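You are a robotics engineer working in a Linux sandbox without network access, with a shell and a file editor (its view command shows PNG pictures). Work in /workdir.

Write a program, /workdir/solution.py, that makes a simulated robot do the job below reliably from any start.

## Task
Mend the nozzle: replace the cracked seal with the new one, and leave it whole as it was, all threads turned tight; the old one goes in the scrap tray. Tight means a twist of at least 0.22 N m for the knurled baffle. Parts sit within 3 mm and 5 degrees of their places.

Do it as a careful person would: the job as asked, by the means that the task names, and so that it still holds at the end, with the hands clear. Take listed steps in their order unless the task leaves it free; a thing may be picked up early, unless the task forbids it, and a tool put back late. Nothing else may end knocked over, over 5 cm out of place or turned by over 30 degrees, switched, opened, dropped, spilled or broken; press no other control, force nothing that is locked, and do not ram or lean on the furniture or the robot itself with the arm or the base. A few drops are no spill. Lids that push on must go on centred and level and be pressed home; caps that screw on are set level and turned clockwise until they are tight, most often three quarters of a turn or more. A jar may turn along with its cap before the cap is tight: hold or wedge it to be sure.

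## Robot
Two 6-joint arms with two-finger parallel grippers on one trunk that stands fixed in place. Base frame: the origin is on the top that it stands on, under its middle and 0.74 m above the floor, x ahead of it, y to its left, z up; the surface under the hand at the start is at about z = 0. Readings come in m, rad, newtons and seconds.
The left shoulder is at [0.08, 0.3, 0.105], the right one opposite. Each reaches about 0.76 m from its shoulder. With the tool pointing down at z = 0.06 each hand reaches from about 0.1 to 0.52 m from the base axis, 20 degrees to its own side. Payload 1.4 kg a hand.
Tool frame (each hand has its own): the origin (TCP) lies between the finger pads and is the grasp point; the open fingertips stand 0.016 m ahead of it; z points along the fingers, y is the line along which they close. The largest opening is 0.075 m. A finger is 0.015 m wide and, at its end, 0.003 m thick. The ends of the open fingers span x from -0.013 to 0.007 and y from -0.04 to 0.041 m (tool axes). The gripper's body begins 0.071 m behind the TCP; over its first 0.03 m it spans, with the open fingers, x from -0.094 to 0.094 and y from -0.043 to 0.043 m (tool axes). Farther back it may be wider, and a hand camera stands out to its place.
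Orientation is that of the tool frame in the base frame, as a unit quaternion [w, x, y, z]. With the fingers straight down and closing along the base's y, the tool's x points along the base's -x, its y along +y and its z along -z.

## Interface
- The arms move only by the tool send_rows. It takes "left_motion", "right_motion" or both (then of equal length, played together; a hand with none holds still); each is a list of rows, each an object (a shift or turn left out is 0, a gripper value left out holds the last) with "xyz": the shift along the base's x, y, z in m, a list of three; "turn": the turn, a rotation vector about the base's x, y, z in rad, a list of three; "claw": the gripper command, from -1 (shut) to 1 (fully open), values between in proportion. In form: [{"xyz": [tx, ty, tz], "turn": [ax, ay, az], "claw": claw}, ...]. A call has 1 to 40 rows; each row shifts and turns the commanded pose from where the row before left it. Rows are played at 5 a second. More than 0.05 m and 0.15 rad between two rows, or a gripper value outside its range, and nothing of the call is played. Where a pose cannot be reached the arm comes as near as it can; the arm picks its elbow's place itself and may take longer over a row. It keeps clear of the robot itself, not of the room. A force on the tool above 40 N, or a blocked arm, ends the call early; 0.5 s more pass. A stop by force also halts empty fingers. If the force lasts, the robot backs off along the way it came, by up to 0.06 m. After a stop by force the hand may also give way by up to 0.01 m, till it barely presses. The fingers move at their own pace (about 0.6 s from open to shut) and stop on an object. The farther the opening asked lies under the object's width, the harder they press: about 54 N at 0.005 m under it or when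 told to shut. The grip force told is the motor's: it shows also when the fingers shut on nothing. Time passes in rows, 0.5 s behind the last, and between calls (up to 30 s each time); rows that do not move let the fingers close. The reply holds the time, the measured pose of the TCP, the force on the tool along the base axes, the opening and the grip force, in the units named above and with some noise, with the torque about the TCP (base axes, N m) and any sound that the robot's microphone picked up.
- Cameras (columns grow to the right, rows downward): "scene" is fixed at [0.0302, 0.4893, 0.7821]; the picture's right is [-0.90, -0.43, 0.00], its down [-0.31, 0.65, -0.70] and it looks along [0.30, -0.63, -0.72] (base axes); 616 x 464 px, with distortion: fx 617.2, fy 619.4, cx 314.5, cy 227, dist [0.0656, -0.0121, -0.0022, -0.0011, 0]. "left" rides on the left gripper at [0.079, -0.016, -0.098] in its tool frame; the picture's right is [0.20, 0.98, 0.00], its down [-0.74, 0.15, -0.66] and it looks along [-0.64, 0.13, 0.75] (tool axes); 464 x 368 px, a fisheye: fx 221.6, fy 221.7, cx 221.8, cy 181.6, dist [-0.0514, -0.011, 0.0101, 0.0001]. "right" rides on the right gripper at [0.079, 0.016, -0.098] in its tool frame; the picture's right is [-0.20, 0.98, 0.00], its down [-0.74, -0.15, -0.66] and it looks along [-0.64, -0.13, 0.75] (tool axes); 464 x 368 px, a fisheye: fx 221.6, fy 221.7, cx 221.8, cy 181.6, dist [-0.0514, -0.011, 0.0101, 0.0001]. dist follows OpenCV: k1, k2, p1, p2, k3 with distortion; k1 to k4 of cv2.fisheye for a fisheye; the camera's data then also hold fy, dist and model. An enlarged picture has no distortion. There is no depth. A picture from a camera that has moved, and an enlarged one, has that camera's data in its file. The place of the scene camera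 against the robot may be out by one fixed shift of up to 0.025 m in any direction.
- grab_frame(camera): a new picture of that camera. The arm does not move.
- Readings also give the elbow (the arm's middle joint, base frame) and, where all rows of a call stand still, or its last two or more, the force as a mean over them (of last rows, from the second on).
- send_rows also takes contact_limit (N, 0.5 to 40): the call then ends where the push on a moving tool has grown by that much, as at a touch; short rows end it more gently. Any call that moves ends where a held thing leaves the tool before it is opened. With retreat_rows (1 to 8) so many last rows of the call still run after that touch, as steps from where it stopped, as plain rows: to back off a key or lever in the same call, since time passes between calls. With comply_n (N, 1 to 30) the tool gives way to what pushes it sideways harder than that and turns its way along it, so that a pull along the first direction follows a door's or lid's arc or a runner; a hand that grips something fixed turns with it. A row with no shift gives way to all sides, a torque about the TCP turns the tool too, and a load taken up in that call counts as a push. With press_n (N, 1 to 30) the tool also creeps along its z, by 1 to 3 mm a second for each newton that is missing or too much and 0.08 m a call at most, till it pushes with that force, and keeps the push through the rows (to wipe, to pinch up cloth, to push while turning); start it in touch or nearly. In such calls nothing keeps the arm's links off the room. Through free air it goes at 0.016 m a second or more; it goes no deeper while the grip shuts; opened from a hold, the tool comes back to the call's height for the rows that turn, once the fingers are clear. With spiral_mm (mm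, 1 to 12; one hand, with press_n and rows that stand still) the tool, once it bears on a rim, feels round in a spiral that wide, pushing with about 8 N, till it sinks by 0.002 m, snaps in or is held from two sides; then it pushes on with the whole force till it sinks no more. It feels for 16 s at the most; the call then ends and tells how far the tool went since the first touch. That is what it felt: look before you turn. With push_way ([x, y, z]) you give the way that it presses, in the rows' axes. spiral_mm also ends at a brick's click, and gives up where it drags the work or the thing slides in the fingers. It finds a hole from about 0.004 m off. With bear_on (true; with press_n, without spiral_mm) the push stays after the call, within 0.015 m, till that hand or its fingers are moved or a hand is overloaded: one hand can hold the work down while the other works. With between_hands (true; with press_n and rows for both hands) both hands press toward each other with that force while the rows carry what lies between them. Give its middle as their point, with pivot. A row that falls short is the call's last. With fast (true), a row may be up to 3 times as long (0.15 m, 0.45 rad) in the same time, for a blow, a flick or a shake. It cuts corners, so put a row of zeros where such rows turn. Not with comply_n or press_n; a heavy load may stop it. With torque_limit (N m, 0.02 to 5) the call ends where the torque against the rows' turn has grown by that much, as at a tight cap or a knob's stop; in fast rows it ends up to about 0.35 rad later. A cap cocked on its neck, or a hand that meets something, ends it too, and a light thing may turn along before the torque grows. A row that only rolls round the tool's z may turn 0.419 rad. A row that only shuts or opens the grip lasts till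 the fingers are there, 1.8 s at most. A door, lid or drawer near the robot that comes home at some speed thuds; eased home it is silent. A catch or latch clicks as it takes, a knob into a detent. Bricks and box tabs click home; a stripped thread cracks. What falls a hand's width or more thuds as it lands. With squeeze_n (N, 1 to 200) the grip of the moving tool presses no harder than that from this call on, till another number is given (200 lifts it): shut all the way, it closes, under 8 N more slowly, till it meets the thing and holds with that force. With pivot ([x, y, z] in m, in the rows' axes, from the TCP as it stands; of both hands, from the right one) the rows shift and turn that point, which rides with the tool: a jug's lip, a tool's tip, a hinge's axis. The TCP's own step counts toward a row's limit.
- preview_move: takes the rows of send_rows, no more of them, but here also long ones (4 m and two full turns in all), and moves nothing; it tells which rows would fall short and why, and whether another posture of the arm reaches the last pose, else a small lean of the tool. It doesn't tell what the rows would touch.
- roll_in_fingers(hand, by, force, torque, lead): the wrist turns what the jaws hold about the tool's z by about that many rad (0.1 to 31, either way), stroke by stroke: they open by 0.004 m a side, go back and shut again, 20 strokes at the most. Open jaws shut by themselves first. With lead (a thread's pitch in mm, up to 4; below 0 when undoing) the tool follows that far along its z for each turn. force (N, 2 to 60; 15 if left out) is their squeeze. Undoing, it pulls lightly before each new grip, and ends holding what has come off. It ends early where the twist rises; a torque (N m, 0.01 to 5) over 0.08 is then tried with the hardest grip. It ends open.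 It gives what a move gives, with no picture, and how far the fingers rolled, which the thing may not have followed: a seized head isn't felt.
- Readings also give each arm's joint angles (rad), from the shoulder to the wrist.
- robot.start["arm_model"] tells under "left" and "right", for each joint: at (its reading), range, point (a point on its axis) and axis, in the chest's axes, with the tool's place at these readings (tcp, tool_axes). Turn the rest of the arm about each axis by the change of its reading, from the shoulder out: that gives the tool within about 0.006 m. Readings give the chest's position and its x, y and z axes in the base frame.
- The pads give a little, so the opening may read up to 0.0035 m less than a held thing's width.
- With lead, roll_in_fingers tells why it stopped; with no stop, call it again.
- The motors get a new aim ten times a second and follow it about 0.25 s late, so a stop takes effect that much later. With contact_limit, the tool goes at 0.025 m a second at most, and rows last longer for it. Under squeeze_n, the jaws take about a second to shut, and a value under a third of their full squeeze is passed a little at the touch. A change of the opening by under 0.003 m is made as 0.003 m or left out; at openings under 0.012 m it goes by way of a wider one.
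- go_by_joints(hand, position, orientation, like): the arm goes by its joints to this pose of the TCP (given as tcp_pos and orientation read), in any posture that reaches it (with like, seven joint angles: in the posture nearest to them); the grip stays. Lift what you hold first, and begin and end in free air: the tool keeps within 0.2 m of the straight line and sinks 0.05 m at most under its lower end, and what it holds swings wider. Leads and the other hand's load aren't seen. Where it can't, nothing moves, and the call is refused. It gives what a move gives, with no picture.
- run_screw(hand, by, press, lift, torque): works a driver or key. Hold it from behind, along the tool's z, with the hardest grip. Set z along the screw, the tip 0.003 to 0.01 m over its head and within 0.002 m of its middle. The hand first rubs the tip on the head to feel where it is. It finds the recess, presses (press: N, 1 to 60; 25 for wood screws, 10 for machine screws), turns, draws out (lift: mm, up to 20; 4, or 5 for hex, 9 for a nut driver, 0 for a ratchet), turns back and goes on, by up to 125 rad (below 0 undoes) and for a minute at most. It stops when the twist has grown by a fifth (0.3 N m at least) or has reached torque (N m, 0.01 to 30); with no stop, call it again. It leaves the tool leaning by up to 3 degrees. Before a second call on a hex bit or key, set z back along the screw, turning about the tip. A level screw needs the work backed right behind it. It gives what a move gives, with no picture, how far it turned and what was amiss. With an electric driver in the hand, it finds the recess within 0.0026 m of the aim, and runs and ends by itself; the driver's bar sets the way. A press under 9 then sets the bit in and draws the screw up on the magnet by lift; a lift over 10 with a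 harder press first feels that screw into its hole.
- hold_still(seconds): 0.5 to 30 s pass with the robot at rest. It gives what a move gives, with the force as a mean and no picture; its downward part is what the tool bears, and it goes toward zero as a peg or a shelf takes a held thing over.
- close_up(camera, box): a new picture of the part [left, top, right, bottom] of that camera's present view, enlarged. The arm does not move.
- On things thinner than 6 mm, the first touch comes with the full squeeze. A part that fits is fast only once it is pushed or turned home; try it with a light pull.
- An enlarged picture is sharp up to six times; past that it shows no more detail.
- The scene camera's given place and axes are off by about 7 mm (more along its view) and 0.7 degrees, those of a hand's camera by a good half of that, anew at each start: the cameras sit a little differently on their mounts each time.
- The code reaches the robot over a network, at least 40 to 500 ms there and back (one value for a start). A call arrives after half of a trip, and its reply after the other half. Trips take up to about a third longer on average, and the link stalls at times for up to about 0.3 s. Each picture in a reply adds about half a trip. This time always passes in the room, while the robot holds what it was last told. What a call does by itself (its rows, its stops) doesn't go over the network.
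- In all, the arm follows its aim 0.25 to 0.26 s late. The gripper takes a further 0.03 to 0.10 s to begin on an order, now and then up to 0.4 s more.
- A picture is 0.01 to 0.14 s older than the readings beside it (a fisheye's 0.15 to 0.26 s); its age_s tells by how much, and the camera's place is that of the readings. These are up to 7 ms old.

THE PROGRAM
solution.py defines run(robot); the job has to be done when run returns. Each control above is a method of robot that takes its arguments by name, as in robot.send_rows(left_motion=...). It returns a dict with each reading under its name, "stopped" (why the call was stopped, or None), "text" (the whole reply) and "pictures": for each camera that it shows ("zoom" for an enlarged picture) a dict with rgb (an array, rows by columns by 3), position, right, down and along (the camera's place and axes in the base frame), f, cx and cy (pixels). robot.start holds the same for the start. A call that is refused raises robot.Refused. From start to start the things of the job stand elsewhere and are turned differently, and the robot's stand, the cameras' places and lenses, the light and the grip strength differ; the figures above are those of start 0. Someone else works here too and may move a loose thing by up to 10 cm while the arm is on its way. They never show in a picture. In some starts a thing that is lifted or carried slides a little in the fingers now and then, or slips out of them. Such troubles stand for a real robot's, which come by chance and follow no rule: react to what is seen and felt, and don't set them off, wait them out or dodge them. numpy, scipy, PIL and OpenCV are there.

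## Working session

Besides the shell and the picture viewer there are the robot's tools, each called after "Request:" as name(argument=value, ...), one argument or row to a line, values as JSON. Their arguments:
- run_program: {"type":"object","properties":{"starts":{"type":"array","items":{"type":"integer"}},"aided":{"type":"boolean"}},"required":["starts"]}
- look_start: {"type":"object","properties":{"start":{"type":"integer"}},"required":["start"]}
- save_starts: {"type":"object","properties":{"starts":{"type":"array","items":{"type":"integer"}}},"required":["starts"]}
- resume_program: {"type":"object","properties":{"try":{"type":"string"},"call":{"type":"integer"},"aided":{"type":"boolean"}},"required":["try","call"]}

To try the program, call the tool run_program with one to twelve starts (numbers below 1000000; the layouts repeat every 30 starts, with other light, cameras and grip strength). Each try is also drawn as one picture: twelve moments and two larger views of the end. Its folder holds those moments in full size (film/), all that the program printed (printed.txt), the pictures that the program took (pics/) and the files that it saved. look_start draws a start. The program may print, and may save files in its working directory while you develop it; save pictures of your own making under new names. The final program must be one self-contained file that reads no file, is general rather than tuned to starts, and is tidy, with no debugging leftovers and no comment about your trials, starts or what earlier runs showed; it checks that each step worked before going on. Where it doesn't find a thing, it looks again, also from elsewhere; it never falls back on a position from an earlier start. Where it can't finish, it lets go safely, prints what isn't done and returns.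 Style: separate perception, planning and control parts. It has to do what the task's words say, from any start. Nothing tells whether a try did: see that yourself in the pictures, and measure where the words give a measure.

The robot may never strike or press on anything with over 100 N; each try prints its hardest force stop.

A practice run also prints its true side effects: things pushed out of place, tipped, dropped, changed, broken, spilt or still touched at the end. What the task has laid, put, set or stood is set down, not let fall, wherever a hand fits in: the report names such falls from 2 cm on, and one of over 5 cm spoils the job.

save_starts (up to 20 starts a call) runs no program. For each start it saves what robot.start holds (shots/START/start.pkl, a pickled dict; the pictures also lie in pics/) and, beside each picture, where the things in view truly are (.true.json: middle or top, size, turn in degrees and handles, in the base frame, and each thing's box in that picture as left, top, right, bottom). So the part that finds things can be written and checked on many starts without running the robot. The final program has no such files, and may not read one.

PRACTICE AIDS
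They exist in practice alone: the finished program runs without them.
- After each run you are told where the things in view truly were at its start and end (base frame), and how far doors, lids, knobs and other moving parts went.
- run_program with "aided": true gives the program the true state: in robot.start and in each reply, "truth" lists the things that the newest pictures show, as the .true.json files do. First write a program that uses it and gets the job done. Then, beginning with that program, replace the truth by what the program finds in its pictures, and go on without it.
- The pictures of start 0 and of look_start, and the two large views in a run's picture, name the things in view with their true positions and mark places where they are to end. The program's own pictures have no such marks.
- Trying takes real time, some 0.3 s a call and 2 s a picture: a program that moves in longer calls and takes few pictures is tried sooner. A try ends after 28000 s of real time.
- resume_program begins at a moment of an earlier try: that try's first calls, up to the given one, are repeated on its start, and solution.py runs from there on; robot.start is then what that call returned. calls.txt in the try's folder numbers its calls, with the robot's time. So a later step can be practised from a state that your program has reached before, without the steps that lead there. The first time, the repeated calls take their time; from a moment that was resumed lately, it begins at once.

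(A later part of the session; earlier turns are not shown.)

```bash
cd /workdir && cat src/d_*.py src/e_*.py src/f_*.py
```

```text
# ======================================================================================
# Perception, part 3: where on the table something might be
# ======================================================================================

CELL = 0.003
TABLE = np.mgrid[-0.12:0.72:CELL, -0.72:0.45:CELL, 0:1][..., 0].transpose(1, 2, 0)


def balanced(view):
    """Hue, saturation and value, with the picture's greys made neutral."""
    colours = view.smooth[::3, ::3].reshape(-1, 3)
    greys = colours[(colours.min(1) > 15) & (colours.min(1) > 0.6 * colours.max(1))]
    grey = np.median(greys, 0) if len(greys) else np.full(3, view.level, np.float32)
    return np.moveaxis(cv2.cvtColor(view.smooth / grey, cv2.COLOR_RGB2HSV), -1, 0)


def tinted(hue, width, saturation):
    def likeness(view):
        h, s, v = balanced(view)
        return np.exp(-(((h - hue + 180) % 360 - 180) / width) ** 2) * np.clip(4 * s / saturation - 2, 0, 1) * (v > 0.15)
    return likeness


def black(view):
    _, s, v = balanced(view)
    return np.clip((0.65 - v) / 0.2, 0, 1) * (s < 0.35)


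def rough(view):
    """High where there are edges, low on the bare table."""
    grey = np.log(cv2.GaussianBlur(view.smooth.max(-1), (0, 0), 0.8) + view.level / 4)
    slope = np.hypot(cv2.Sobel(grey, -1, 1, 0), cv2.Sobel(grey, -1, 0, 1)) / 8
    return np.clip((slope - 0.015) / 0.03, 0, 1)


def from_above(view, picture, height):
    """A picture's values on the TABLE grid lifted to this height, and where they are known."""
    points = apply(inv(view.pose), TABLE + Z * height)
    uv = view.pixels(points).astype(np.float32)
    seen = view.shows(uv) & (points[..., 2] > 0.55 * np.linalg.norm(points, axis=-1))
    return cv2.remap(picture.astype(np.float32), uv[..., 0], uv[..., 1], cv2.INTER_LINEAR) * seen, seen


def disc_mean(values, inner, outer):
    reach = int(outer / CELL) + 1
    distance = np.hypot(*np.mgrid[-reach:reach + 1, -reach:reach + 1]) * CELL
    kernel = ((distance >= inner) & (distance <= outer)).astype(np.float32)
    return cv2.filter2D(values, -1, kernel / kernel.sum())


def likely_places(view, thing, weight, count=3):
    """Middles of patches that have the size and looks of a thing, the likeliest first."""
    radius = thing.radius
    values, _ = from_above(view, thing.likeness(view), thing.level)
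    merit = disc_mean(values, 0, radius) - disc_mean(values, radius + 0.008, radius + 0.025)
    merit = np.where(merit > 0.12, merit, 0) * weight
    places = []
    while len(places) < count and merit.max() > 0:
        places.append(TABLE[np.unravel_index(merit.argmax(), merit.shape)])
        merit[np.linalg.norm(TABLE - places[-1], axis=-1) < 1.5 * radius] = 0
    return places


def paper(view):
    return np.clip((balanced(view)[2] - 1.1) / 0.2, 0, 1)


def find_board(views, width, lean, near):
    """The middle of the foot of a white board that leans away from the robot not far from this point
    (x points away), and how plainly its foot and sides show. A grid of places is tried, then a finer one."""
    foot, side = np.linspace(-0.45, 0.45, 14) * width, np.linspace(0.03, 0.22, 6)
    rim = np.array([(0, y, 0, 0, 0, 1) for y in foot] + [(0, s * width / 2, z, 0, -s, 0) for s in (-1, 1) for z in side])
    pictures = [paper(view) for view in views]
    best, span, swing = upright(near), 0.36, 75 * DEG
    for step in (0.015, 0.003):
        cells = best[:3, 3] + np.mgrid[-span:span:step, -span:span:step, 0:1].reshape(3, -1).T * [1, 1, 0]
        found = []
        for yaw in heading(best[:3, 0]) + np.arange(-swing, swing, step / 0.2):
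            merit, board = 0, pose(rot(Z * yaw) @ rot(Y * lean))
            pairs = np.stack([apply(board, rim[:, :3] + way * step * rim[:, 3:]) for way in (1, -1)], 1)
            for view, picture in zip(views, pictures):
                uv = view.pixels(apply(inv(view.pose), cells[:, None, None] + pairs))
                seen = view.shows(uv).all(-1)
                u, v = np.moveaxis((uv * seen[..., None, None]).round().astype(int), -1, 0)
                merit = merit + picture[v, u].sum(1) @ [1, -1]
            found.append((merit.max(), upright(cells[merit.argmax()], yaw)))
        strength, best = max(found, key=lambda entry: entry[0])
        span, swing = 1.5 * step, 1.5 * step / 0.2
    return best, strength / len(rim)


# ======================================================================================
# Perception, part 4: the things of the job
# ======================================================================================

class Thing:
    """Something that is looked for: at first by a patch of its looks, with this radius and at this
    level over the table, then by its outline, which repeats after a turn by period."""

    def __init__(self, name, shape, likeness, radius, height, level, period=0.0):
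        self.name, self.shape, self.likeness = name, shape, likeness
        self.radius, self.height, self.level, self.period = radius, height, level, period


class Part(Thing):
    """One round part of the stack. Its frame has its origin in the middle of its foot. seat is the
    foot's height in the nozzle, squeeze the force that it is gripped with, and thread the last bit
    of the way to its seat, which it goes by being screwed. It is gripped at its waist."""

    def __init__(self, name, likeness, seat, squeeze, profile, thread=0.0):
        self.corners = np.array([c[:2] for c in profile]) * MM
        radius, height = self.corners.max(0)
        super().__init__(name, Shape([Lathe(profile)]), likeness, radius, height, 0.75 * height)
        self.seat, self.squeeze, self.profile, self.thread = seat, squeeze, profile, thread
        self.waist = self.corners[self.corners[:, 0] == radius, 1].mean()
        self.opening = min(2 * radius + 0.018, FULL_OPENING)

    def middle(self, place):
        return apply(place, Z * self.height / 2)

    def lowest(self, place):
        return place[2, 3] + (self.corners @ [-np.sin(tilt_of(place)), place[2, 2]]).min()

    def resting(self, turned, spot):
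        """The part's pose when it is turned so and has its middle over a spot that it rests on."""
        place = pose(turned[:3, :3], spot) @ shift(z=-self.height / 2)
        return shift(z=spot[2] - self.lowest(place)) @ place

    def turned_over(self, place):
        return place @ shift(z=self.height) @ FINGERS_DOWN


def seal_profile(cue):
    return [(15.65, 1, cue), (22.5, 0, cue), (22.5, 10, cue), (21.5, 11, cue), (15.65, 11, ANY)]


FULL_OPENING = 0.075
STEM_TOP, STUD_TOP, PITCH = 0.104, 0.118, 1.25 * MM
TRAY_SIZE, TRAY_FLOOR, TRAY_TAPER = np.array([0.13, 0.10, 0.03]), 0.004, 0.0035
LEAFLET_WIDTH, LEAFLET_LENGTH, LEAFLET_LEAN = 0.42, 0.3, 26 * DEG

OLD_SEAL = Part("cracked seal", tinted(29, 6, 0.4), 0.036, 12, seal_profile(ANY))
NEW_SEAL = Part("new seal", tinted(140, 20, 0.55), 0.036, 12, seal_profile(GREEN))
FLOW_RING = Part("flow ring", black, 0.047, 20, [
    (15.7, 1, DARK), (26, 0, DARK), (26, 12, DARK), (23, 15, DARK), (15.7, 15, DARK)])
SLEEVE = Part("pattern sleeve", tinted(17, 8, 0.7), 0.062, 20, [
    (15.7, 0.8, ANY), (22, 0, ANY), (22, 9.8, None), (24.8, 9.8, ORANGE), (28.7, 13.8, ORANGE),
    (28.7, 29.9, ORANGE), (26.7, 32, ORANGE), (15.7, 32, ANY)])
TOOTHED_RING = Part("toothed ring", rough, 0.094, 20, [
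    (15.7, 1, ANY), (24, 0, ANY), (24, 8, None), (19.2, 8, None), (19.2, 12, ANY), (15.7, 12, ANY)])
BAFFLE = Part("knurled baffle", tinted(39, 7, 0.65), 0.106, 30, [
    (0, 0, None), (18.5, 0.3, GOLD), (18.5, 13.8, ANY), (16.5, 16, ANY), (0, 16, None)], thread=0.005)
WORN_STACK = [OLD_SEAL, FLOW_RING, SLEEVE, TOOTHED_RING, BAFFLE]
MENDED_STACK = [NEW_SEAL, FLOW_RING, SLEEVE, TOOTHED_RING, BAFFLE]

BODY = [(0, 4, None), (27.4, 4, None), (27.4, 12.5, None), (24, 12.5, None), (24, 36, None), (0, 36, None)]
STEM = [(0, 36, None), (15, 36, ANY), (15, 102, ANY), (13, 104, ANY), (3.9, 104, None), (3.9, 118, None),
        (0, 118, None)]


def nozzle_shape(stack):
    """The bolted plate, red bail, body and stem with these parts on it; x runs along the black grip."""
    edges = []
    for s in (-1, 1):
        edges += [edge((-0.068, s * 0.048, 0.002), (0.068, s * 0.048, 0.002), s * Y, DARK, 36, 0.002),
                  edge((s * 0.068, -0.048, 0.002), (s * 0.068, 0.048, 0.002), s * X, DARK, 26, 0.002),
                  edge((-0.06, -0.025, 0.0162), (-0.06, 0.025, 0.0162), s * X, RED, 14, 0.0047)]
        edges += [edge((-0.05, s * 0.033, 0.0176), (-0.01, s * 0.033, 0.023), q * Y, RED, 12, 0.0047)
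                  for q in (-1, 1)]
    lathes = [Lathe(part.profile, part.seat) for part in stack] + [Lathe(BODY), Lathe(STEM)]
    return Shape(lathes, edges, [((0.02, -0.012, 0.008), (0.113, 0.012, 0.033))])


def tray_shape():
    """The outer edges of the tray's rim and of its narrower foot."""
    edges = []
    for s, (z, inset) in itertools.product((-1, 1), ((0.0, TRAY_TAPER), (TRAY_SIZE[2], 0.0))):
        x, y = TRAY_SIZE[:2] / 2 - inset
        edges += [edge((0.012 - x, s * y, z), (x - 0.012, s * y, z), s * Y, RED, 24),
                  edge((s * x, 0.012 - y, z), (s * x, y - 0.012, z), s * X, RED, 18)]
    x, y = TRAY_SIZE[:2] / 2 - TRAY_TAPER - 0.5 * MM
    return Shape(edges=edges, boxes=[((-x, -y, 0.0), (x, y, TRAY_SIZE[2] - MM))])


NOZZLE = Thing("nozzle", nozzle_shape(WORN_STACK), SLEEVE.likeness, SLEEVE.radius, 0.122, 0.083, 2 * np.pi)
TRAY = Thing("scrap tray", tray_shape(), tinted(-2, 10, 0.65), 0.07, TRAY_SIZE[2], 0.015, np.pi)

# A finger's outline: (x, distance from its pad, z) in the tool frame.
FINGER = np.array([(-40, 1.45, -23.4), (-6.3, -0.14, 14.6), (6.5, 0.06, 16), (6.5, 2.9, 16),
                   (6.8, 7.6, -11.6), (7, 15, -30)]) * MM
FINGER_ROOT = np.array([(7, 36, -57), (-5, 0, -58), (-50, 0, -45)]) * MM


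def beside(points, opening, side):
    return (points + Y * opening / 2) * [1, side, 1]


def fingers_shape(opening):
    edges = []
    for s in (-1, 1):
        root, heel, tip, nail, knee, back = beside(FINGER, opening, s)
        edges += [edge(root, heel, -s * Y, DARK, 16), edge(heel, tip, -s * Y, DARK, 7)[:-1],
                  edge(tip, nail, X + Z, DARK, 5)[1:-1], edge(nail, knee, s * Y, DARK, 14),
                  edge(knee, back, s * Y, DARK, 10)]
    return Shape(edges=edges)


def corners(place, x, y, low, high):
    return apply(place, list(itertools.product((-x, x), (-y, y), (low, high))))


# ======================================================================================
# Planning, part 1: the arm's kinematics and reach
# ======================================================================================

TRAVEL_HEIGHT = 0.163
SWING_RADIUS = 0.26
FINGERTIPS = shift(z=0.016)


class Trouble(Exception):
    """A step did not work."""


class Chain:
    """The arm's kinematics, from the model in the first readings."""

    def __init__(self, start, side):
        model = start["arm_model"][side]
        chest = pose(np.array(start["chest axes"]).T, start["chest position"])
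        self.used = [i for i, axis in enumerate(model["axis"]) if any(axis)]
        self.home = np.array(model["at"])[self.used]
        self.range = np.array(model["range"])[self.used]
        self.points = apply(chest, np.array(model["point"])[self.used])
        self.axes = unit(np.array(model["axis"])[self.used]) @ chest[:3, :3].T
        self.tool = chest @ pose(nearest_rotation(np.array(model["tool_axes"]).T), model["tcp"])
        self.base = self.points[0]

    def forward(self, q):
        """The tool's pose, and each joint's point and axis."""
        T, points, axes = np.eye(4), [], []
        for point, axis, angle in zip(self.points, self.axes, q - self.home):
            points.append(apply(T, point))
            axes.append(T[:3, :3] @ axis)
            R = rot(axis * angle)
            T = T @ pose(R, point - R @ point)
        return T @ self.tool, np.array(points), np.array(axes)

    def tool_at(self, q):
        return self.forward(q)[0]

    def inverse(self, goal):
        """Joint angles for a pose (joint ranges aside), or None if the arm is too short."""
        q = self.home.copy()
        swing = wrap(heading(goal[:3, 3] - self.base) - heading(self.tool[:3, 3] - self.base))
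        roll = wrap(yaw_of_hand(goal) - yaw_of_hand(self.tool) - swing)
        q[0] += swing * np.sign(self.axes[0, 2])
        q[-1] += roll * np.sign(self.axes[-1, 2])
        for _ in range(40):
            T, points, axes = self.forward(q)
            error = gap_between(T, goal)
            if np.abs(error).max() < 2e-5:
                return q
            J = np.c_[np.cross(axes, T[:3, 3] - points), axes].T
            step = np.linalg.solve(J.T @ J + 1e-5 * np.eye(6), J.T @ error)
            q += step / max(1, np.abs(step).max() / 0.4)
        return None


class Calibration:
    """What the readings leave out, fitted to pictures: the joints' offsets, the camera's seat on the
    hand and the nozzle's place. The TCP's first reading sets the origin; slack counts as noise."""

    OFFSET, MOUNT, NOZZLE = slice(0, 6), slice(6, 12), slice(12, 16)
    SPREAD = np.r_[np.array([0.4, 0.7, 0.6, 2.5, 1.5, 2]) * DEG, [5 * MM] * 3, [0.35 * DEG] * 3, 0.03, 0.03, 1 * MM, 0.2]
    SLACK = 0.2 * DEG

    def __init__(self, chain, first_q, mount):
        self.chain, self.first_q, self.given_mount, self.first_nozzle = chain, first_q, mount, np.eye(4)
        self.state, self.covariance, self.sightings = np.zeros(16), np.diag(self.SPREAD ** 2), []

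    def origin(self, offset):
        return shift(*(self.chain.tool_at(self.first_q) - self.chain.tool_at(self.first_q + offset))[:3, 3])

    def tool(self, read, q, state=None):
        """The true pose of the tool at these readings."""
        offset = (self.state if state is None else state)[self.OFFSET]
        return self.origin(offset) @ self.chain.tool_at(q + offset) @ inv(self.chain.tool_at(q)) @ read

    def joints_for(self, goal):
        """The joint readings at which the tool truly has this pose, or None."""
        offset = self.state[self.OFFSET]
        q = self.chain.inverse(inv(self.origin(offset)) @ goal)
        return None if q is None else q - offset

    def mount(self, state=None):
        return twist((self.state if state is None else state)[self.MOUNT]) @ self.given_mount

    def nozzle(self, state=None):
        x, y, z, yaw = (self.state if state is None else state)[self.NOZZLE]
        return shift(x, y, z) @ self.first_nozzle @ pose(rot(Z * yaw))

    def fingers_seen(self, state, slack):
        return inv(self.mount(state))

    def nozzle_seen(self, read, q):
        """Where the nozzle lies in the camera's frame at these readings, by state and slack."""
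        def predict(state, slack):
            loose = self.chain.tool_at(q + slack) @ inv(self.chain.tool_at(q))
            return inv(self.tool(loose @ read, q + slack, state) @ self.mount(state)) @ self.nozzle(state)
        return predict

    def linearise(self, predict, about):
        """How a predicted pose changes with the state, and its covariance from slack."""
        J = jacobian(lambda d: untwist(inv(about) @ predict(self.state + d[6:], d[:6])), 22)
        return J[:, 6:], J[:, :6] @ J[:, :6].T * self.SLACK ** 2

    def expect(self, predict):
        """A predicted pose and its covariance."""
        T = predict(self.state, 0)
        J, slack = self.linearise(predict, T)
        return T, J @ self.covariance @ J.T + slack + np.diag([MM] * 3 + [0.2 * DEG] * 3) ** 2

    def learn(self, predict, fit):
        self.sightings.append((predict, fit))
        for _ in range(3):
            A, b = np.diag(self.SPREAD ** -2), -self.state / self.SPREAD ** 2
            for function, seen in self.sightings:
                J, slack = self.linearise(function, seen.in_camera)
                weight = seen.information @ np.linalg.inv(np.eye(6) + slack @ seen.information)
                A += J.T @ weight @ J
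                b -= J.T @ weight @ untwist(inv(seen.in_camera) @ function(self.state, 0))
            self.covariance = np.linalg.inv(A)
            self.state = self.state + self.covariance @ b


class Reach:
    """Which true poses the hand can take, and its way between them."""

    def __init__(self, calibration):
        self.calibration, self.chain, self.base = calibration, calibration.chain, calibration.chain.base

    def bearing(self, T):
        return heading(T[:3, 3] - self.base)

    def distance(self, T):
        return apart(T[:3, 3], self.base)

    def allows(self, goal):
        """Whether the joints reach a pose with some play left; a leaning hand needs more, since it sags."""
        q, play = self.calibration.joints_for(goal), 0.02 + 0.12 * np.hypot(*goal[:2, 2])
        return q is not None and np.all((q > self.chain.range[:, 0] + play) & (q < self.chain.range[:, 1] - play))

    def leaned(self, goal):
        """This pose, leaned outward or straightened about the fingertips as far as it takes to get there."""
        tips = goal @ FINGERTIPS
        across, slant = rot(Z * self.bearing(goal)) @ -Y, np.cross(Z, tips[:3, 2])
        changes = itertools.product(np.r_[0:12:1.5, 12:60:3] * DEG, np.arange(0, np.linalg.norm(slant) + 1e-9, 0.12))
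        for lean, straighten in sorted(changes, key=sum):
            leaned = pose(rot(across * lean) @ rot(unit(slant) * straighten) @ tips[:3, :3], tips[:3, 3]) @ inv(FINGERTIPS)
            if self.allows(leaned):
                return leaned
        raise Trouble("a place is out of the arm's reach")

    def raised(self, T):
        return self.leaned(shift(z=max(TRAVEL_HEIGHT - T[2, 3], 0)) @ T)

    def drawn_in(self, T):
        if self.distance(T) < SWING_RADIUS:
            return T
        return self.leaned(hand_at(polar(self.base, SWING_RADIUS, self.bearing(T), T[2, 3]), yaw_of_hand(T)))

    def route(self, start, goal):
        """Poses that lead up, across above all that stands on the table, and down to the goal."""
        up, over = self.raised(start), self.raised(goal)
        far = abs(self.bearing(start) - self.bearing(goal)) > 0.35
        keys = [up, self.drawn_in(up), self.drawn_in(over), over] if far else [up, over]
        joints, path = [self.calibration.joints_for(key) for key in keys], [up]
        for first, last in zip(joints, joints[1:]):
            for q in np.linspace(first, last, int(np.ceil(np.abs(last - first).max() / 0.09)) + 1)[1:]:
                path.append(self.calibration.tool(self.chain.tool_at(q), q))
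        return path + [goal]
```

```bash
cd /workdir && cat src/g_*.py src/h_*.py
```

```text
# ======================================================================================
# Planning, part 2: what stands where, and where the hand and the parts can go
# ======================================================================================

ROOM = 0.012
LEANS = np.arange(-180, 180, 5) * DEG
STRONGEST_LEAN = 52 * DEG
TURNS = np.arange(-180, 180, 15) * DEG
WIDEST_ROLL = 106 * DEG


def signed_gap(beyond):
    return np.linalg.norm(np.maximum(beyond, 0), axis=-1) + np.minimum(beyond.max(-1), 0)


def box_gap(points, place, low, high):
    local = apply(inv(place), points)
    return signed_gap(np.maximum(np.array(low) - local, local - high))


def post_gap(points, place, radius, top):
    local = apply(inv(place), points)
    return signed_gap(np.stack([np.hypot(local[..., 0], local[..., 1]) - radius, abs(local[..., 2] - top / 2) - top / 2], -1))


def tray_gap(points, place):
    """Distance to the tray's walls."""
    local = apply(inv(place), points)
    from_wall = abs(signed_gap(abs(local[..., :2]) - TRAY_SIZE[:2] / 2 + TRAY_TAPER)) - TRAY_TAPER
    return signed_gap(np.stack([from_wall, local[..., 2] - TRAY_SIZE[2]], -1))


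def hand_points(opening):
    """Points on the outside of the fingers, the gripper's body, its camera and the wrist, in the tool frame."""
    finger = np.array([(7, 36, -57), (7, 8, -12), (7, 3, 16), (-6, 3, 16), (-40, 10, -23), (-95, 25, -50),
                       (-95, 0, -50), (-40, 0, -23), (-6, 0, 16), (7, 0, 16)]) * MM
    body = np.array([(20, 45, -71), (-94, 45, -71), (-94, -45, -71), (20, -45, -71), (20, 16, -110), (88, 16, -92),
                     (88, 30, -92), (102, 30, -108), (102, 2, -108), (88, 2, -92)]) * MM
    lines = [beside(finger, opening, -1), beside(finger, opening, 1), body]
    points = [np.linspace(a, b, int(np.linalg.norm(b - a) / 0.012) + 2) for line in lines for a, b in zip(line, line[1:])]
    wrist = [polar((0, 0), radius, turn, z) for radius, z in ((0.035, -0.13), (0.08, -0.18), (0.07, -0.27)) for turn in TURNS[::3]]
    return np.vstack(points + wrist)


class Bench:
    """What is known of the table: the nozzle and the parts on its stem, the places of the loose things,
    and spots where something unseen was in the way."""

    def __init__(self, shoulders):
        self.shoulders = [shift(*point[:2]) for point in shoulders]
        self.nozzle, self.leaflet = None, None
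        self.stack = list(WORN_STACK)
        self.places = {}
        self.barred = []

    def board(self):
        return self.leaflet @ pose(rot(Y * LEAFLET_LEAN))

    def gap_to_robot(self, points):
        right, left = self.shoulders
        gaps = [box_gap(points, place, (-0.04, -0.105, -1), (0.04, 0.105, 0.01)) for place in (right, left)]
        return np.min(gaps + [post_gap(points, place, 0.06, 1) for place in (right, left, np.eye(4))], 0)

    def gap_to_leaflet(self, points):
        if self.leaflet is None:
            return np.full(points.shape[:-1], np.inf)
        half = LEAFLET_WIDTH / 2 + 0.015
        return box_gap(points, self.board(), (-0.003, -half, 0), (0.2, half, LEAFLET_LENGTH))

    def gap_to_nozzle(self, points):
        boxes = [((-0.07, -0.05, -1), (0.07, 0.05, 0.006)), ((0, -0.012, -1), (0.113, 0.012, 0.033)),
                 ((-0.065, -0.038, -1), (-0.055, 0.038, 0.022)),
                 ((-0.06, -0.038, -1), (0, -0.028, 0.028)), ((-0.06, 0.028, -1), (0, 0.038, 0.028))]
        posts = [(0.027, 0.036), (0.015, STEM_TOP), (0.004, STUD_TOP)]
        posts += [(part.radius, part.seat + part.height) for part in self.stack]
        return np.min([box_gap(points, self.nozzle, *box) for box in boxes]
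                      + [post_gap(points, self.nozzle, *post) for post in posts], 0)

    def gap(self, points, but=None):
        """The distance from each point to the nearest thing, the table aside."""
        gaps = [self.gap_to_robot(points), self.gap_to_leaflet(points), self.gap_to_nozzle(points)]
        for thing, place in self.places.items():
            if thing is not but:
                gaps.append(tray_gap(points, place) if thing is TRAY else
                            post_gap(points, place, thing.radius, thing.height))
        return np.min(gaps, 0)

    def in_tray(self, part):
        if part not in self.places:
            return False
        place = inv(self.places[TRAY]) @ self.places[part]
        return np.all(abs(part.middle(place)[:2]) < TRAY_SIZE[:2] / 2 - 0.01) and part.lowest(place) < TRAY_FLOOR + 0.008

    def depth_on_table(self, points):
        """How far each point lies inside the ring of things that are known to stand on the table."""
        feet = [corners(place, 0.036, 0.1, 0, 0) for place in self.shoulders] + [corners(self.nozzle, 0.07, 0.05, 0, 0)]
        feet += [corners(place, 0.06, 0.045, 0, 0) if thing is TRAY else place[None, :3, 3]
                 for thing, place in self.places.items()]
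        if self.leaflet is not None:
            feet.append(corners(self.leaflet, 0, LEAFLET_WIDTH / 2 - 0.03, 0, 0))
        sides = ConvexHull(np.vstack(feet)[:, :2]).equations
        return -(points[..., :2] @ sides[:, :2].T + sides[:, 2]).max(-1)


def grasp_on(part, place, turn=0.0, lean=0.0):
    """The tool's pose on a part, turned about the part's axis and leaned about the line that the fingers
    close along. The fingertips reach past the part's waist, but stay above what it rests on."""
    tips = place @ hand_at(Z * part.waist, turn, lean) @ shift(0.001, 0, 0.01)
    too_low = part.lowest(place) + 2 * MM - (tips[2, 3] - 0.007 * abs(tips[2, 0]))
    return shift(z=max(too_low, 0)) @ tips @ inv(FINGERTIPS)


class Planner:
    """Chooses the hand's poses for looking, taking and setting down. may_go tells whether the robot
    would let the arm go to a pose."""

    def __init__(self, reach, bench, may_go):
        self.reach, self.bench, self.may_go = reach, bench, may_go

    def roll(self, T):
        return abs(wrap(yaw_of_hand(T) - self.reach.bearing(T)))

    def on_axis(self, nozzle, height):
        """A place on the stem's axis that faces away from the shoulder."""
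        return nozzle @ upright(Z * height, self.reach.bearing(nozzle) - heading(nozzle[:3, 0]))

    def cheapest(self, options, part, floor):
        """Of these (cost, tool pose) pairs, the best pose in reach; want of room adds to the cost."""
        hand, asked = hand_points(part.opening), 0
        body, way_down = hand[:, 2] < -0.02, Z * np.array([0, 0.02, 0.05, 0.09])[:, None, None]
        queue = sorted((cost, False, k, T) for k, (cost, T) in enumerate(options))
        while queue and asked < 60:
            cost, measured, k, T = heapq.heappop(queue)
            if not measured:
                points = apply(T, hand)
                if self.roll(T) < WIDEST_ROLL and points[body, 2].min() > floor + 3 * MM:
                    room = self.bench.gap(points + way_down, but=part).min()
                    if room > -3 * MM:
                        heapq.heappush(queue, (cost + 200 * max(ROOM - room, 0), True, k, T))
            elif self.reach.allows(T) and self.reach.allows(shift(z=0.015) @ T):
                asked += 1
                if self.may_go(T):
                    return T
        raise Trouble(f"there is no room for the hand with the {part.name}")

    def grasp(self, part, place, turns=TURNS):
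        """How to take a loose part: from its top as nearly as can be, and as the hand held it before."""
        options, steepest = [], STRONGEST_LEAN if abs(place[2, 2]) > 0.5 else 32 * DEG
        for turn, lean in itertools.product(turns, LEANS):
            T = grasp_on(part, place, turn, lean)
            tilt = tilt_of(T @ FINGERS_DOWN)
            if tilt < steepest and abs(T[2, 1]) < 0.17:
                options.append((8 * abs(lean) + tilt + 0.3 * self.roll(T) + 0.4 * abs(turn) * (place[2, 2] > 0.99), T))
        return self.cheapest(options, part, min(part.lowest(place), 0.008))

    def laying(self, part, held, spots):
        """The tool's pose that rests the held part on one of these (cost, spot): on its foot if the hand can
        lean so far, else squarely on its rim, else on its top. It may come down on a face edge first."""
        options, square = [], wrap(lean_on(held) + np.arange(4) * np.pi / 2)
        for lean in (lean for lean in [*square, *LEANS] if abs(lean) < STRONGEST_LEAN):
            place = part.resting(hand_at(np.zeros(3), 0, lean) @ held, np.zeros(3))
            quarters = round(tilt_of(place) / (np.pi / 2))
            askew = abs(tilt_of(place) - quarters * np.pi / 2)
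            if askew < (6 if quarters == 1 else 45) * DEG:
                for yaw, (cost, spot) in itertools.product(TURNS[::2], spots):
                    roll = abs(wrap(yaw - heading(spot - self.reach.base)))
                    if roll < WIDEST_ROLL:
                        options.append((cost + 8 * quarters + 6 * askew + 0.4 * roll, upright(spot, yaw) @ place @ inv(held)))
        return self.cheapest(options, part, spots[0][1][2])

    def parking(self, part, held):
        """The tool's pose that stands the held part on a free spot of the table, near the nozzle."""
        bench, base = self.bench, self.reach.base
        spots = TABLE[::4, ::4].reshape(-1, 3)
        distance = np.linalg.norm((spots - base)[:, :2], axis=1)
        spots = spots[(distance > 0.17) & (distance < 0.38)]
        gap = bench.gap(spots + Z * 0.005) - part.radius
        if TRAY in bench.places:
            gap = np.minimum(gap, box_gap(spots, bench.places[TRAY], -TRAY_SIZE / 2, TRAY_SIZE / 2) - part.radius)
        for spot in bench.barred:
            gap = np.minimum(gap, np.linalg.norm((spots - spot)[:, :2], axis=1) - 0.05 - part.radius)
        depth = bench.depth_on_table(spots) - part.radius
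        cost = (3 * np.linalg.norm(spots - bench.nozzle[:3, 3], axis=1)
                + 60 * np.maximum(0.04 - gap, 0) + 60 * np.maximum(0.025 - depth, 0))
        usable = [i for i in np.argsort(cost) if gap[i] > 0.012 and depth[i] > 0]
        if not usable:
            raise Trouble(f"there is no free spot for the {part.name}")
        return self.laying(part, held, [(cost[i], spots[i]) for i in usable[:40] + usable[40:400:8]])

    def scrapping(self, part, held):
        """The tool's pose that lays the held part in the tray."""
        return self.laying(part, held, [(10 * abs(x), apply(self.bench.places[TRAY], (x, 0, TRAY_FLOOR))) for x in (-0.02, 0, 0.02)])

    def lookout(self, place, height=TRAVEL_HEIGHT):
        """A pose from which the camera sees a place, kept back from the leaflet."""
        bearing, distance = self.reach.bearing(place), self.reach.distance(place)
        hand = hand_points(FULL_OPENING)
        for radius in np.arange(np.clip(distance - 0.02, 0.17, 0.5), 0.15, -0.02):
            T = self.reach.leaned(hand_at(polar(self.reach.base, radius, bearing, height), bearing))
            if self.bench.gap(apply(T, hand)).min() > ROOM and self.may_go(T):
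                break
        return T


# ======================================================================================
# Control, part 1: the arm with its camera
# ======================================================================================

class Arm:
    """Moves and pictures in true (calibrated) poses. While it holds a part, load is that part and
    held its place in the tool frame."""

    STILL = np.zeros(6)

    def __init__(self, robot, side):
        self.robot, self.side = robot, side
        self.chain = Chain(robot.start, side)
        self.load, self.held = None, None
        self.note(robot.start)
        self.fisheye = View(robot.start["pictures"][side])
        self.calibration = Calibration(self.chain, self.q, inv(self.read) @ self.fisheye.pose)
        self.reach = Reach(self.calibration)

    def note(self, reply):
        w, x, y, z = reply[self.side + "_orientation"]
        self.read = pose(Rotation.from_quat([x, y, z, w]).as_matrix(), reply[self.side + "_tcp_pos"])
        self.q = np.array(reply[self.side + "_joint angles"])[self.chain.used]
        self.opening = reply[self.side + "_finger_gap"]
        self.force = np.array(reply[self.side + "_force"])
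        self.torque = np.array(reply[self.side + "_torque"])
        self.refused = "out of reach" in reply["text"]
        self.stopped = bool(reply["stopped"]) or self.refused
        self.reply = reply
        if self.load and not self.grips(self.load):
            part, self.load = self.load, None
            raise Trouble(f"the {part.name} is not between the fingers")

    def grips(self, part):
        return -6 * MM < self.opening - 2 * part.radius < 3 * MM

    @property
    def tool(self):
        return self.calibration.tool(self.read, self.q)

    @property
    def camera(self):
        return self.tool @ self.calibration.mount()

    def motion(self, steps, **more):
        rows = [{"xyz": [float(v) for v in step[:3]], "turn": [float(v) for v in step[3:]], **more} for step in steps]
        return {self.side + "_motion": rows}

    def steps_through(self, path, stride, swing):
        """The shifts and turns, in the readings' terms, that lead through these poses."""
        steps, here, last = [], self.tool, self.read
        for goal in path:
            d = gap_between(here, goal)
            n = int(np.ceil(max(np.linalg.norm(d[:3]) / stride, np.linalg.norm(d[3:]) / swing) - 1e-6))
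            for k in range(1, n + 1):
                q = self.calibration.joints_for(blend(here, goal, k / n))
                if q is None:
                    q = self.calibration.joints_for(self.reach.leaned(blend(here, goal, k / n)))
                steps.append(gap_between(last, self.chain.tool_at(q)))
                last = self.chain.tool_at(q)
            here = goal
        return steps

    def may_go(self, goal):
        """Whether the way to a pose keeps clear of the robot's body and its other arm."""
        try:
            steps = self.steps_through(self.reach.route(self.tool, goal)[::-3][::-1], 0.3, 1.0)
        except Trouble:
            return False
        return "fall short" not in self.robot.preview_move(**self.motion(steps or [self.STILL]))["text"]

    def follow(self, path, stride=0.03, swing=0.13, fast=False, **limits):
        """Go through these poses in straight lines. Tells whether no limit stopped the arm."""
        steps = self.steps_through(path, stride, swing) + [self.STILL]
        for first in range(0, len(steps), 40):
            self.note(self.robot.send_rows(**self.motion(steps[first:first + 40]), fast=fast, **limits))
            if self.refused or self.stopped and not limits:
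                raise Trouble("the arm was stopped on its way")
            if self.stopped:
                return False
        return True

    def travel(self, goal):
        self.follow(self.reach.route(self.tool, goal), stride=0.04)

    def approach(self, goal):
        self.follow([goal], stride=0.015)

    def settle(self, goal, within=1.2 * MM):
        """Go to a pose and work off what friction leaves over."""
        for _ in range(4):
            miss = gap_between(self.tool, goal)
            size = np.linalg.norm(miss[:5] * [1, 1, 0.5, 0.04, 0.04])
            if size < within:
                break
            self.follow([goal if size > 3 * MM else blend(self.tool, goal, 0.7)], stride=0.01)

    def lower(self, goal, force=12):
        """Go down to a pose, or till something bars the way, and then bear on that only lightly.
        Tells by how much it fell short."""
        beyond = 0.0
        for _ in range(8):
            before = self.tool[2, 3]
            free = self.follow([goal], stride=0.005, contact_limit=force)
            short = self.tool[2, 3] - goal[2, 3]
            beyond = beyond + short if free else 0.0
            if short < 2.5 * MM or before - self.tool[2, 3] < MM:
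                break
        if beyond > 4 * MM:
            self.follow([shift(z=beyond - 3 * MM) @ self.tool], stride=0.005)
        return short

    def rise(self, height):
        """Go straight up by this much; at the end of its reach, the hand leans."""
        levels = np.linspace(0, height, int(height / 0.015) + 2)[1:]
        self.follow([self.reach.leaned(shift(z=z) @ self.tool) for z in levels], stride=0.008)

    def open(self, width):
        self.load = None
        self.note(self.robot.send_rows(**self.motion([self.STILL], claw=min(2 * width / FULL_OPENING - 1, 1))))

    def grip(self, part, place, squeeze=None):
        """Shut the fingers on a part that lies at this place."""
        for _ in range(3):
            self.note(self.robot.send_rows(**self.motion([self.STILL] * 3, claw=-1), squeeze_n=squeeze or part.squeeze))
            if self.opening < 2 * part.radius + MM:
                break
        if not self.grips(part):
            raise Trouble(f"the fingers did not get hold of the {part.name}")
        self.load, self.held = part, inv(self.tool) @ place
        self.held[1, 3] -= part.middle(self.held)[1]

    def look(self, points=None, fingers=False):
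        """A picture from the hand: the whole view, or enlarged to these points of the base frame.
        The fingers are blanked out unless they are asked for."""
        if points is None:
            picture = self.robot.grab_frame(camera=self.side)["pictures"][self.side]
        else:
            uv = self.fisheye.pixels(apply(inv(self.camera), points))
            size = np.array([self.fisheye.width, self.fisheye.height])
            middle = np.clip((uv.min(0) + uv.max(0)) / 2, 60, size - 60)
            half = np.clip(np.ptp(uv, axis=0).max() / 2 + 6, 40, 125)
            box = [int(v) for v in (*np.maximum(middle - half, 0), *np.minimum(middle + half, size))]
            picture = self.robot.close_up(camera=self.side, box=box)["pictures"]["zoom"]
        view = View(picture)
        self.read = view.pose @ inv(self.calibration.given_mount)
        view.pose = self.camera
        for side in () if fingers else (-1, 1):
            view.block(apply(self.tool, beside(np.vstack([FINGER, FINGER_ROOT]), self.opening, side)))
        return view
```

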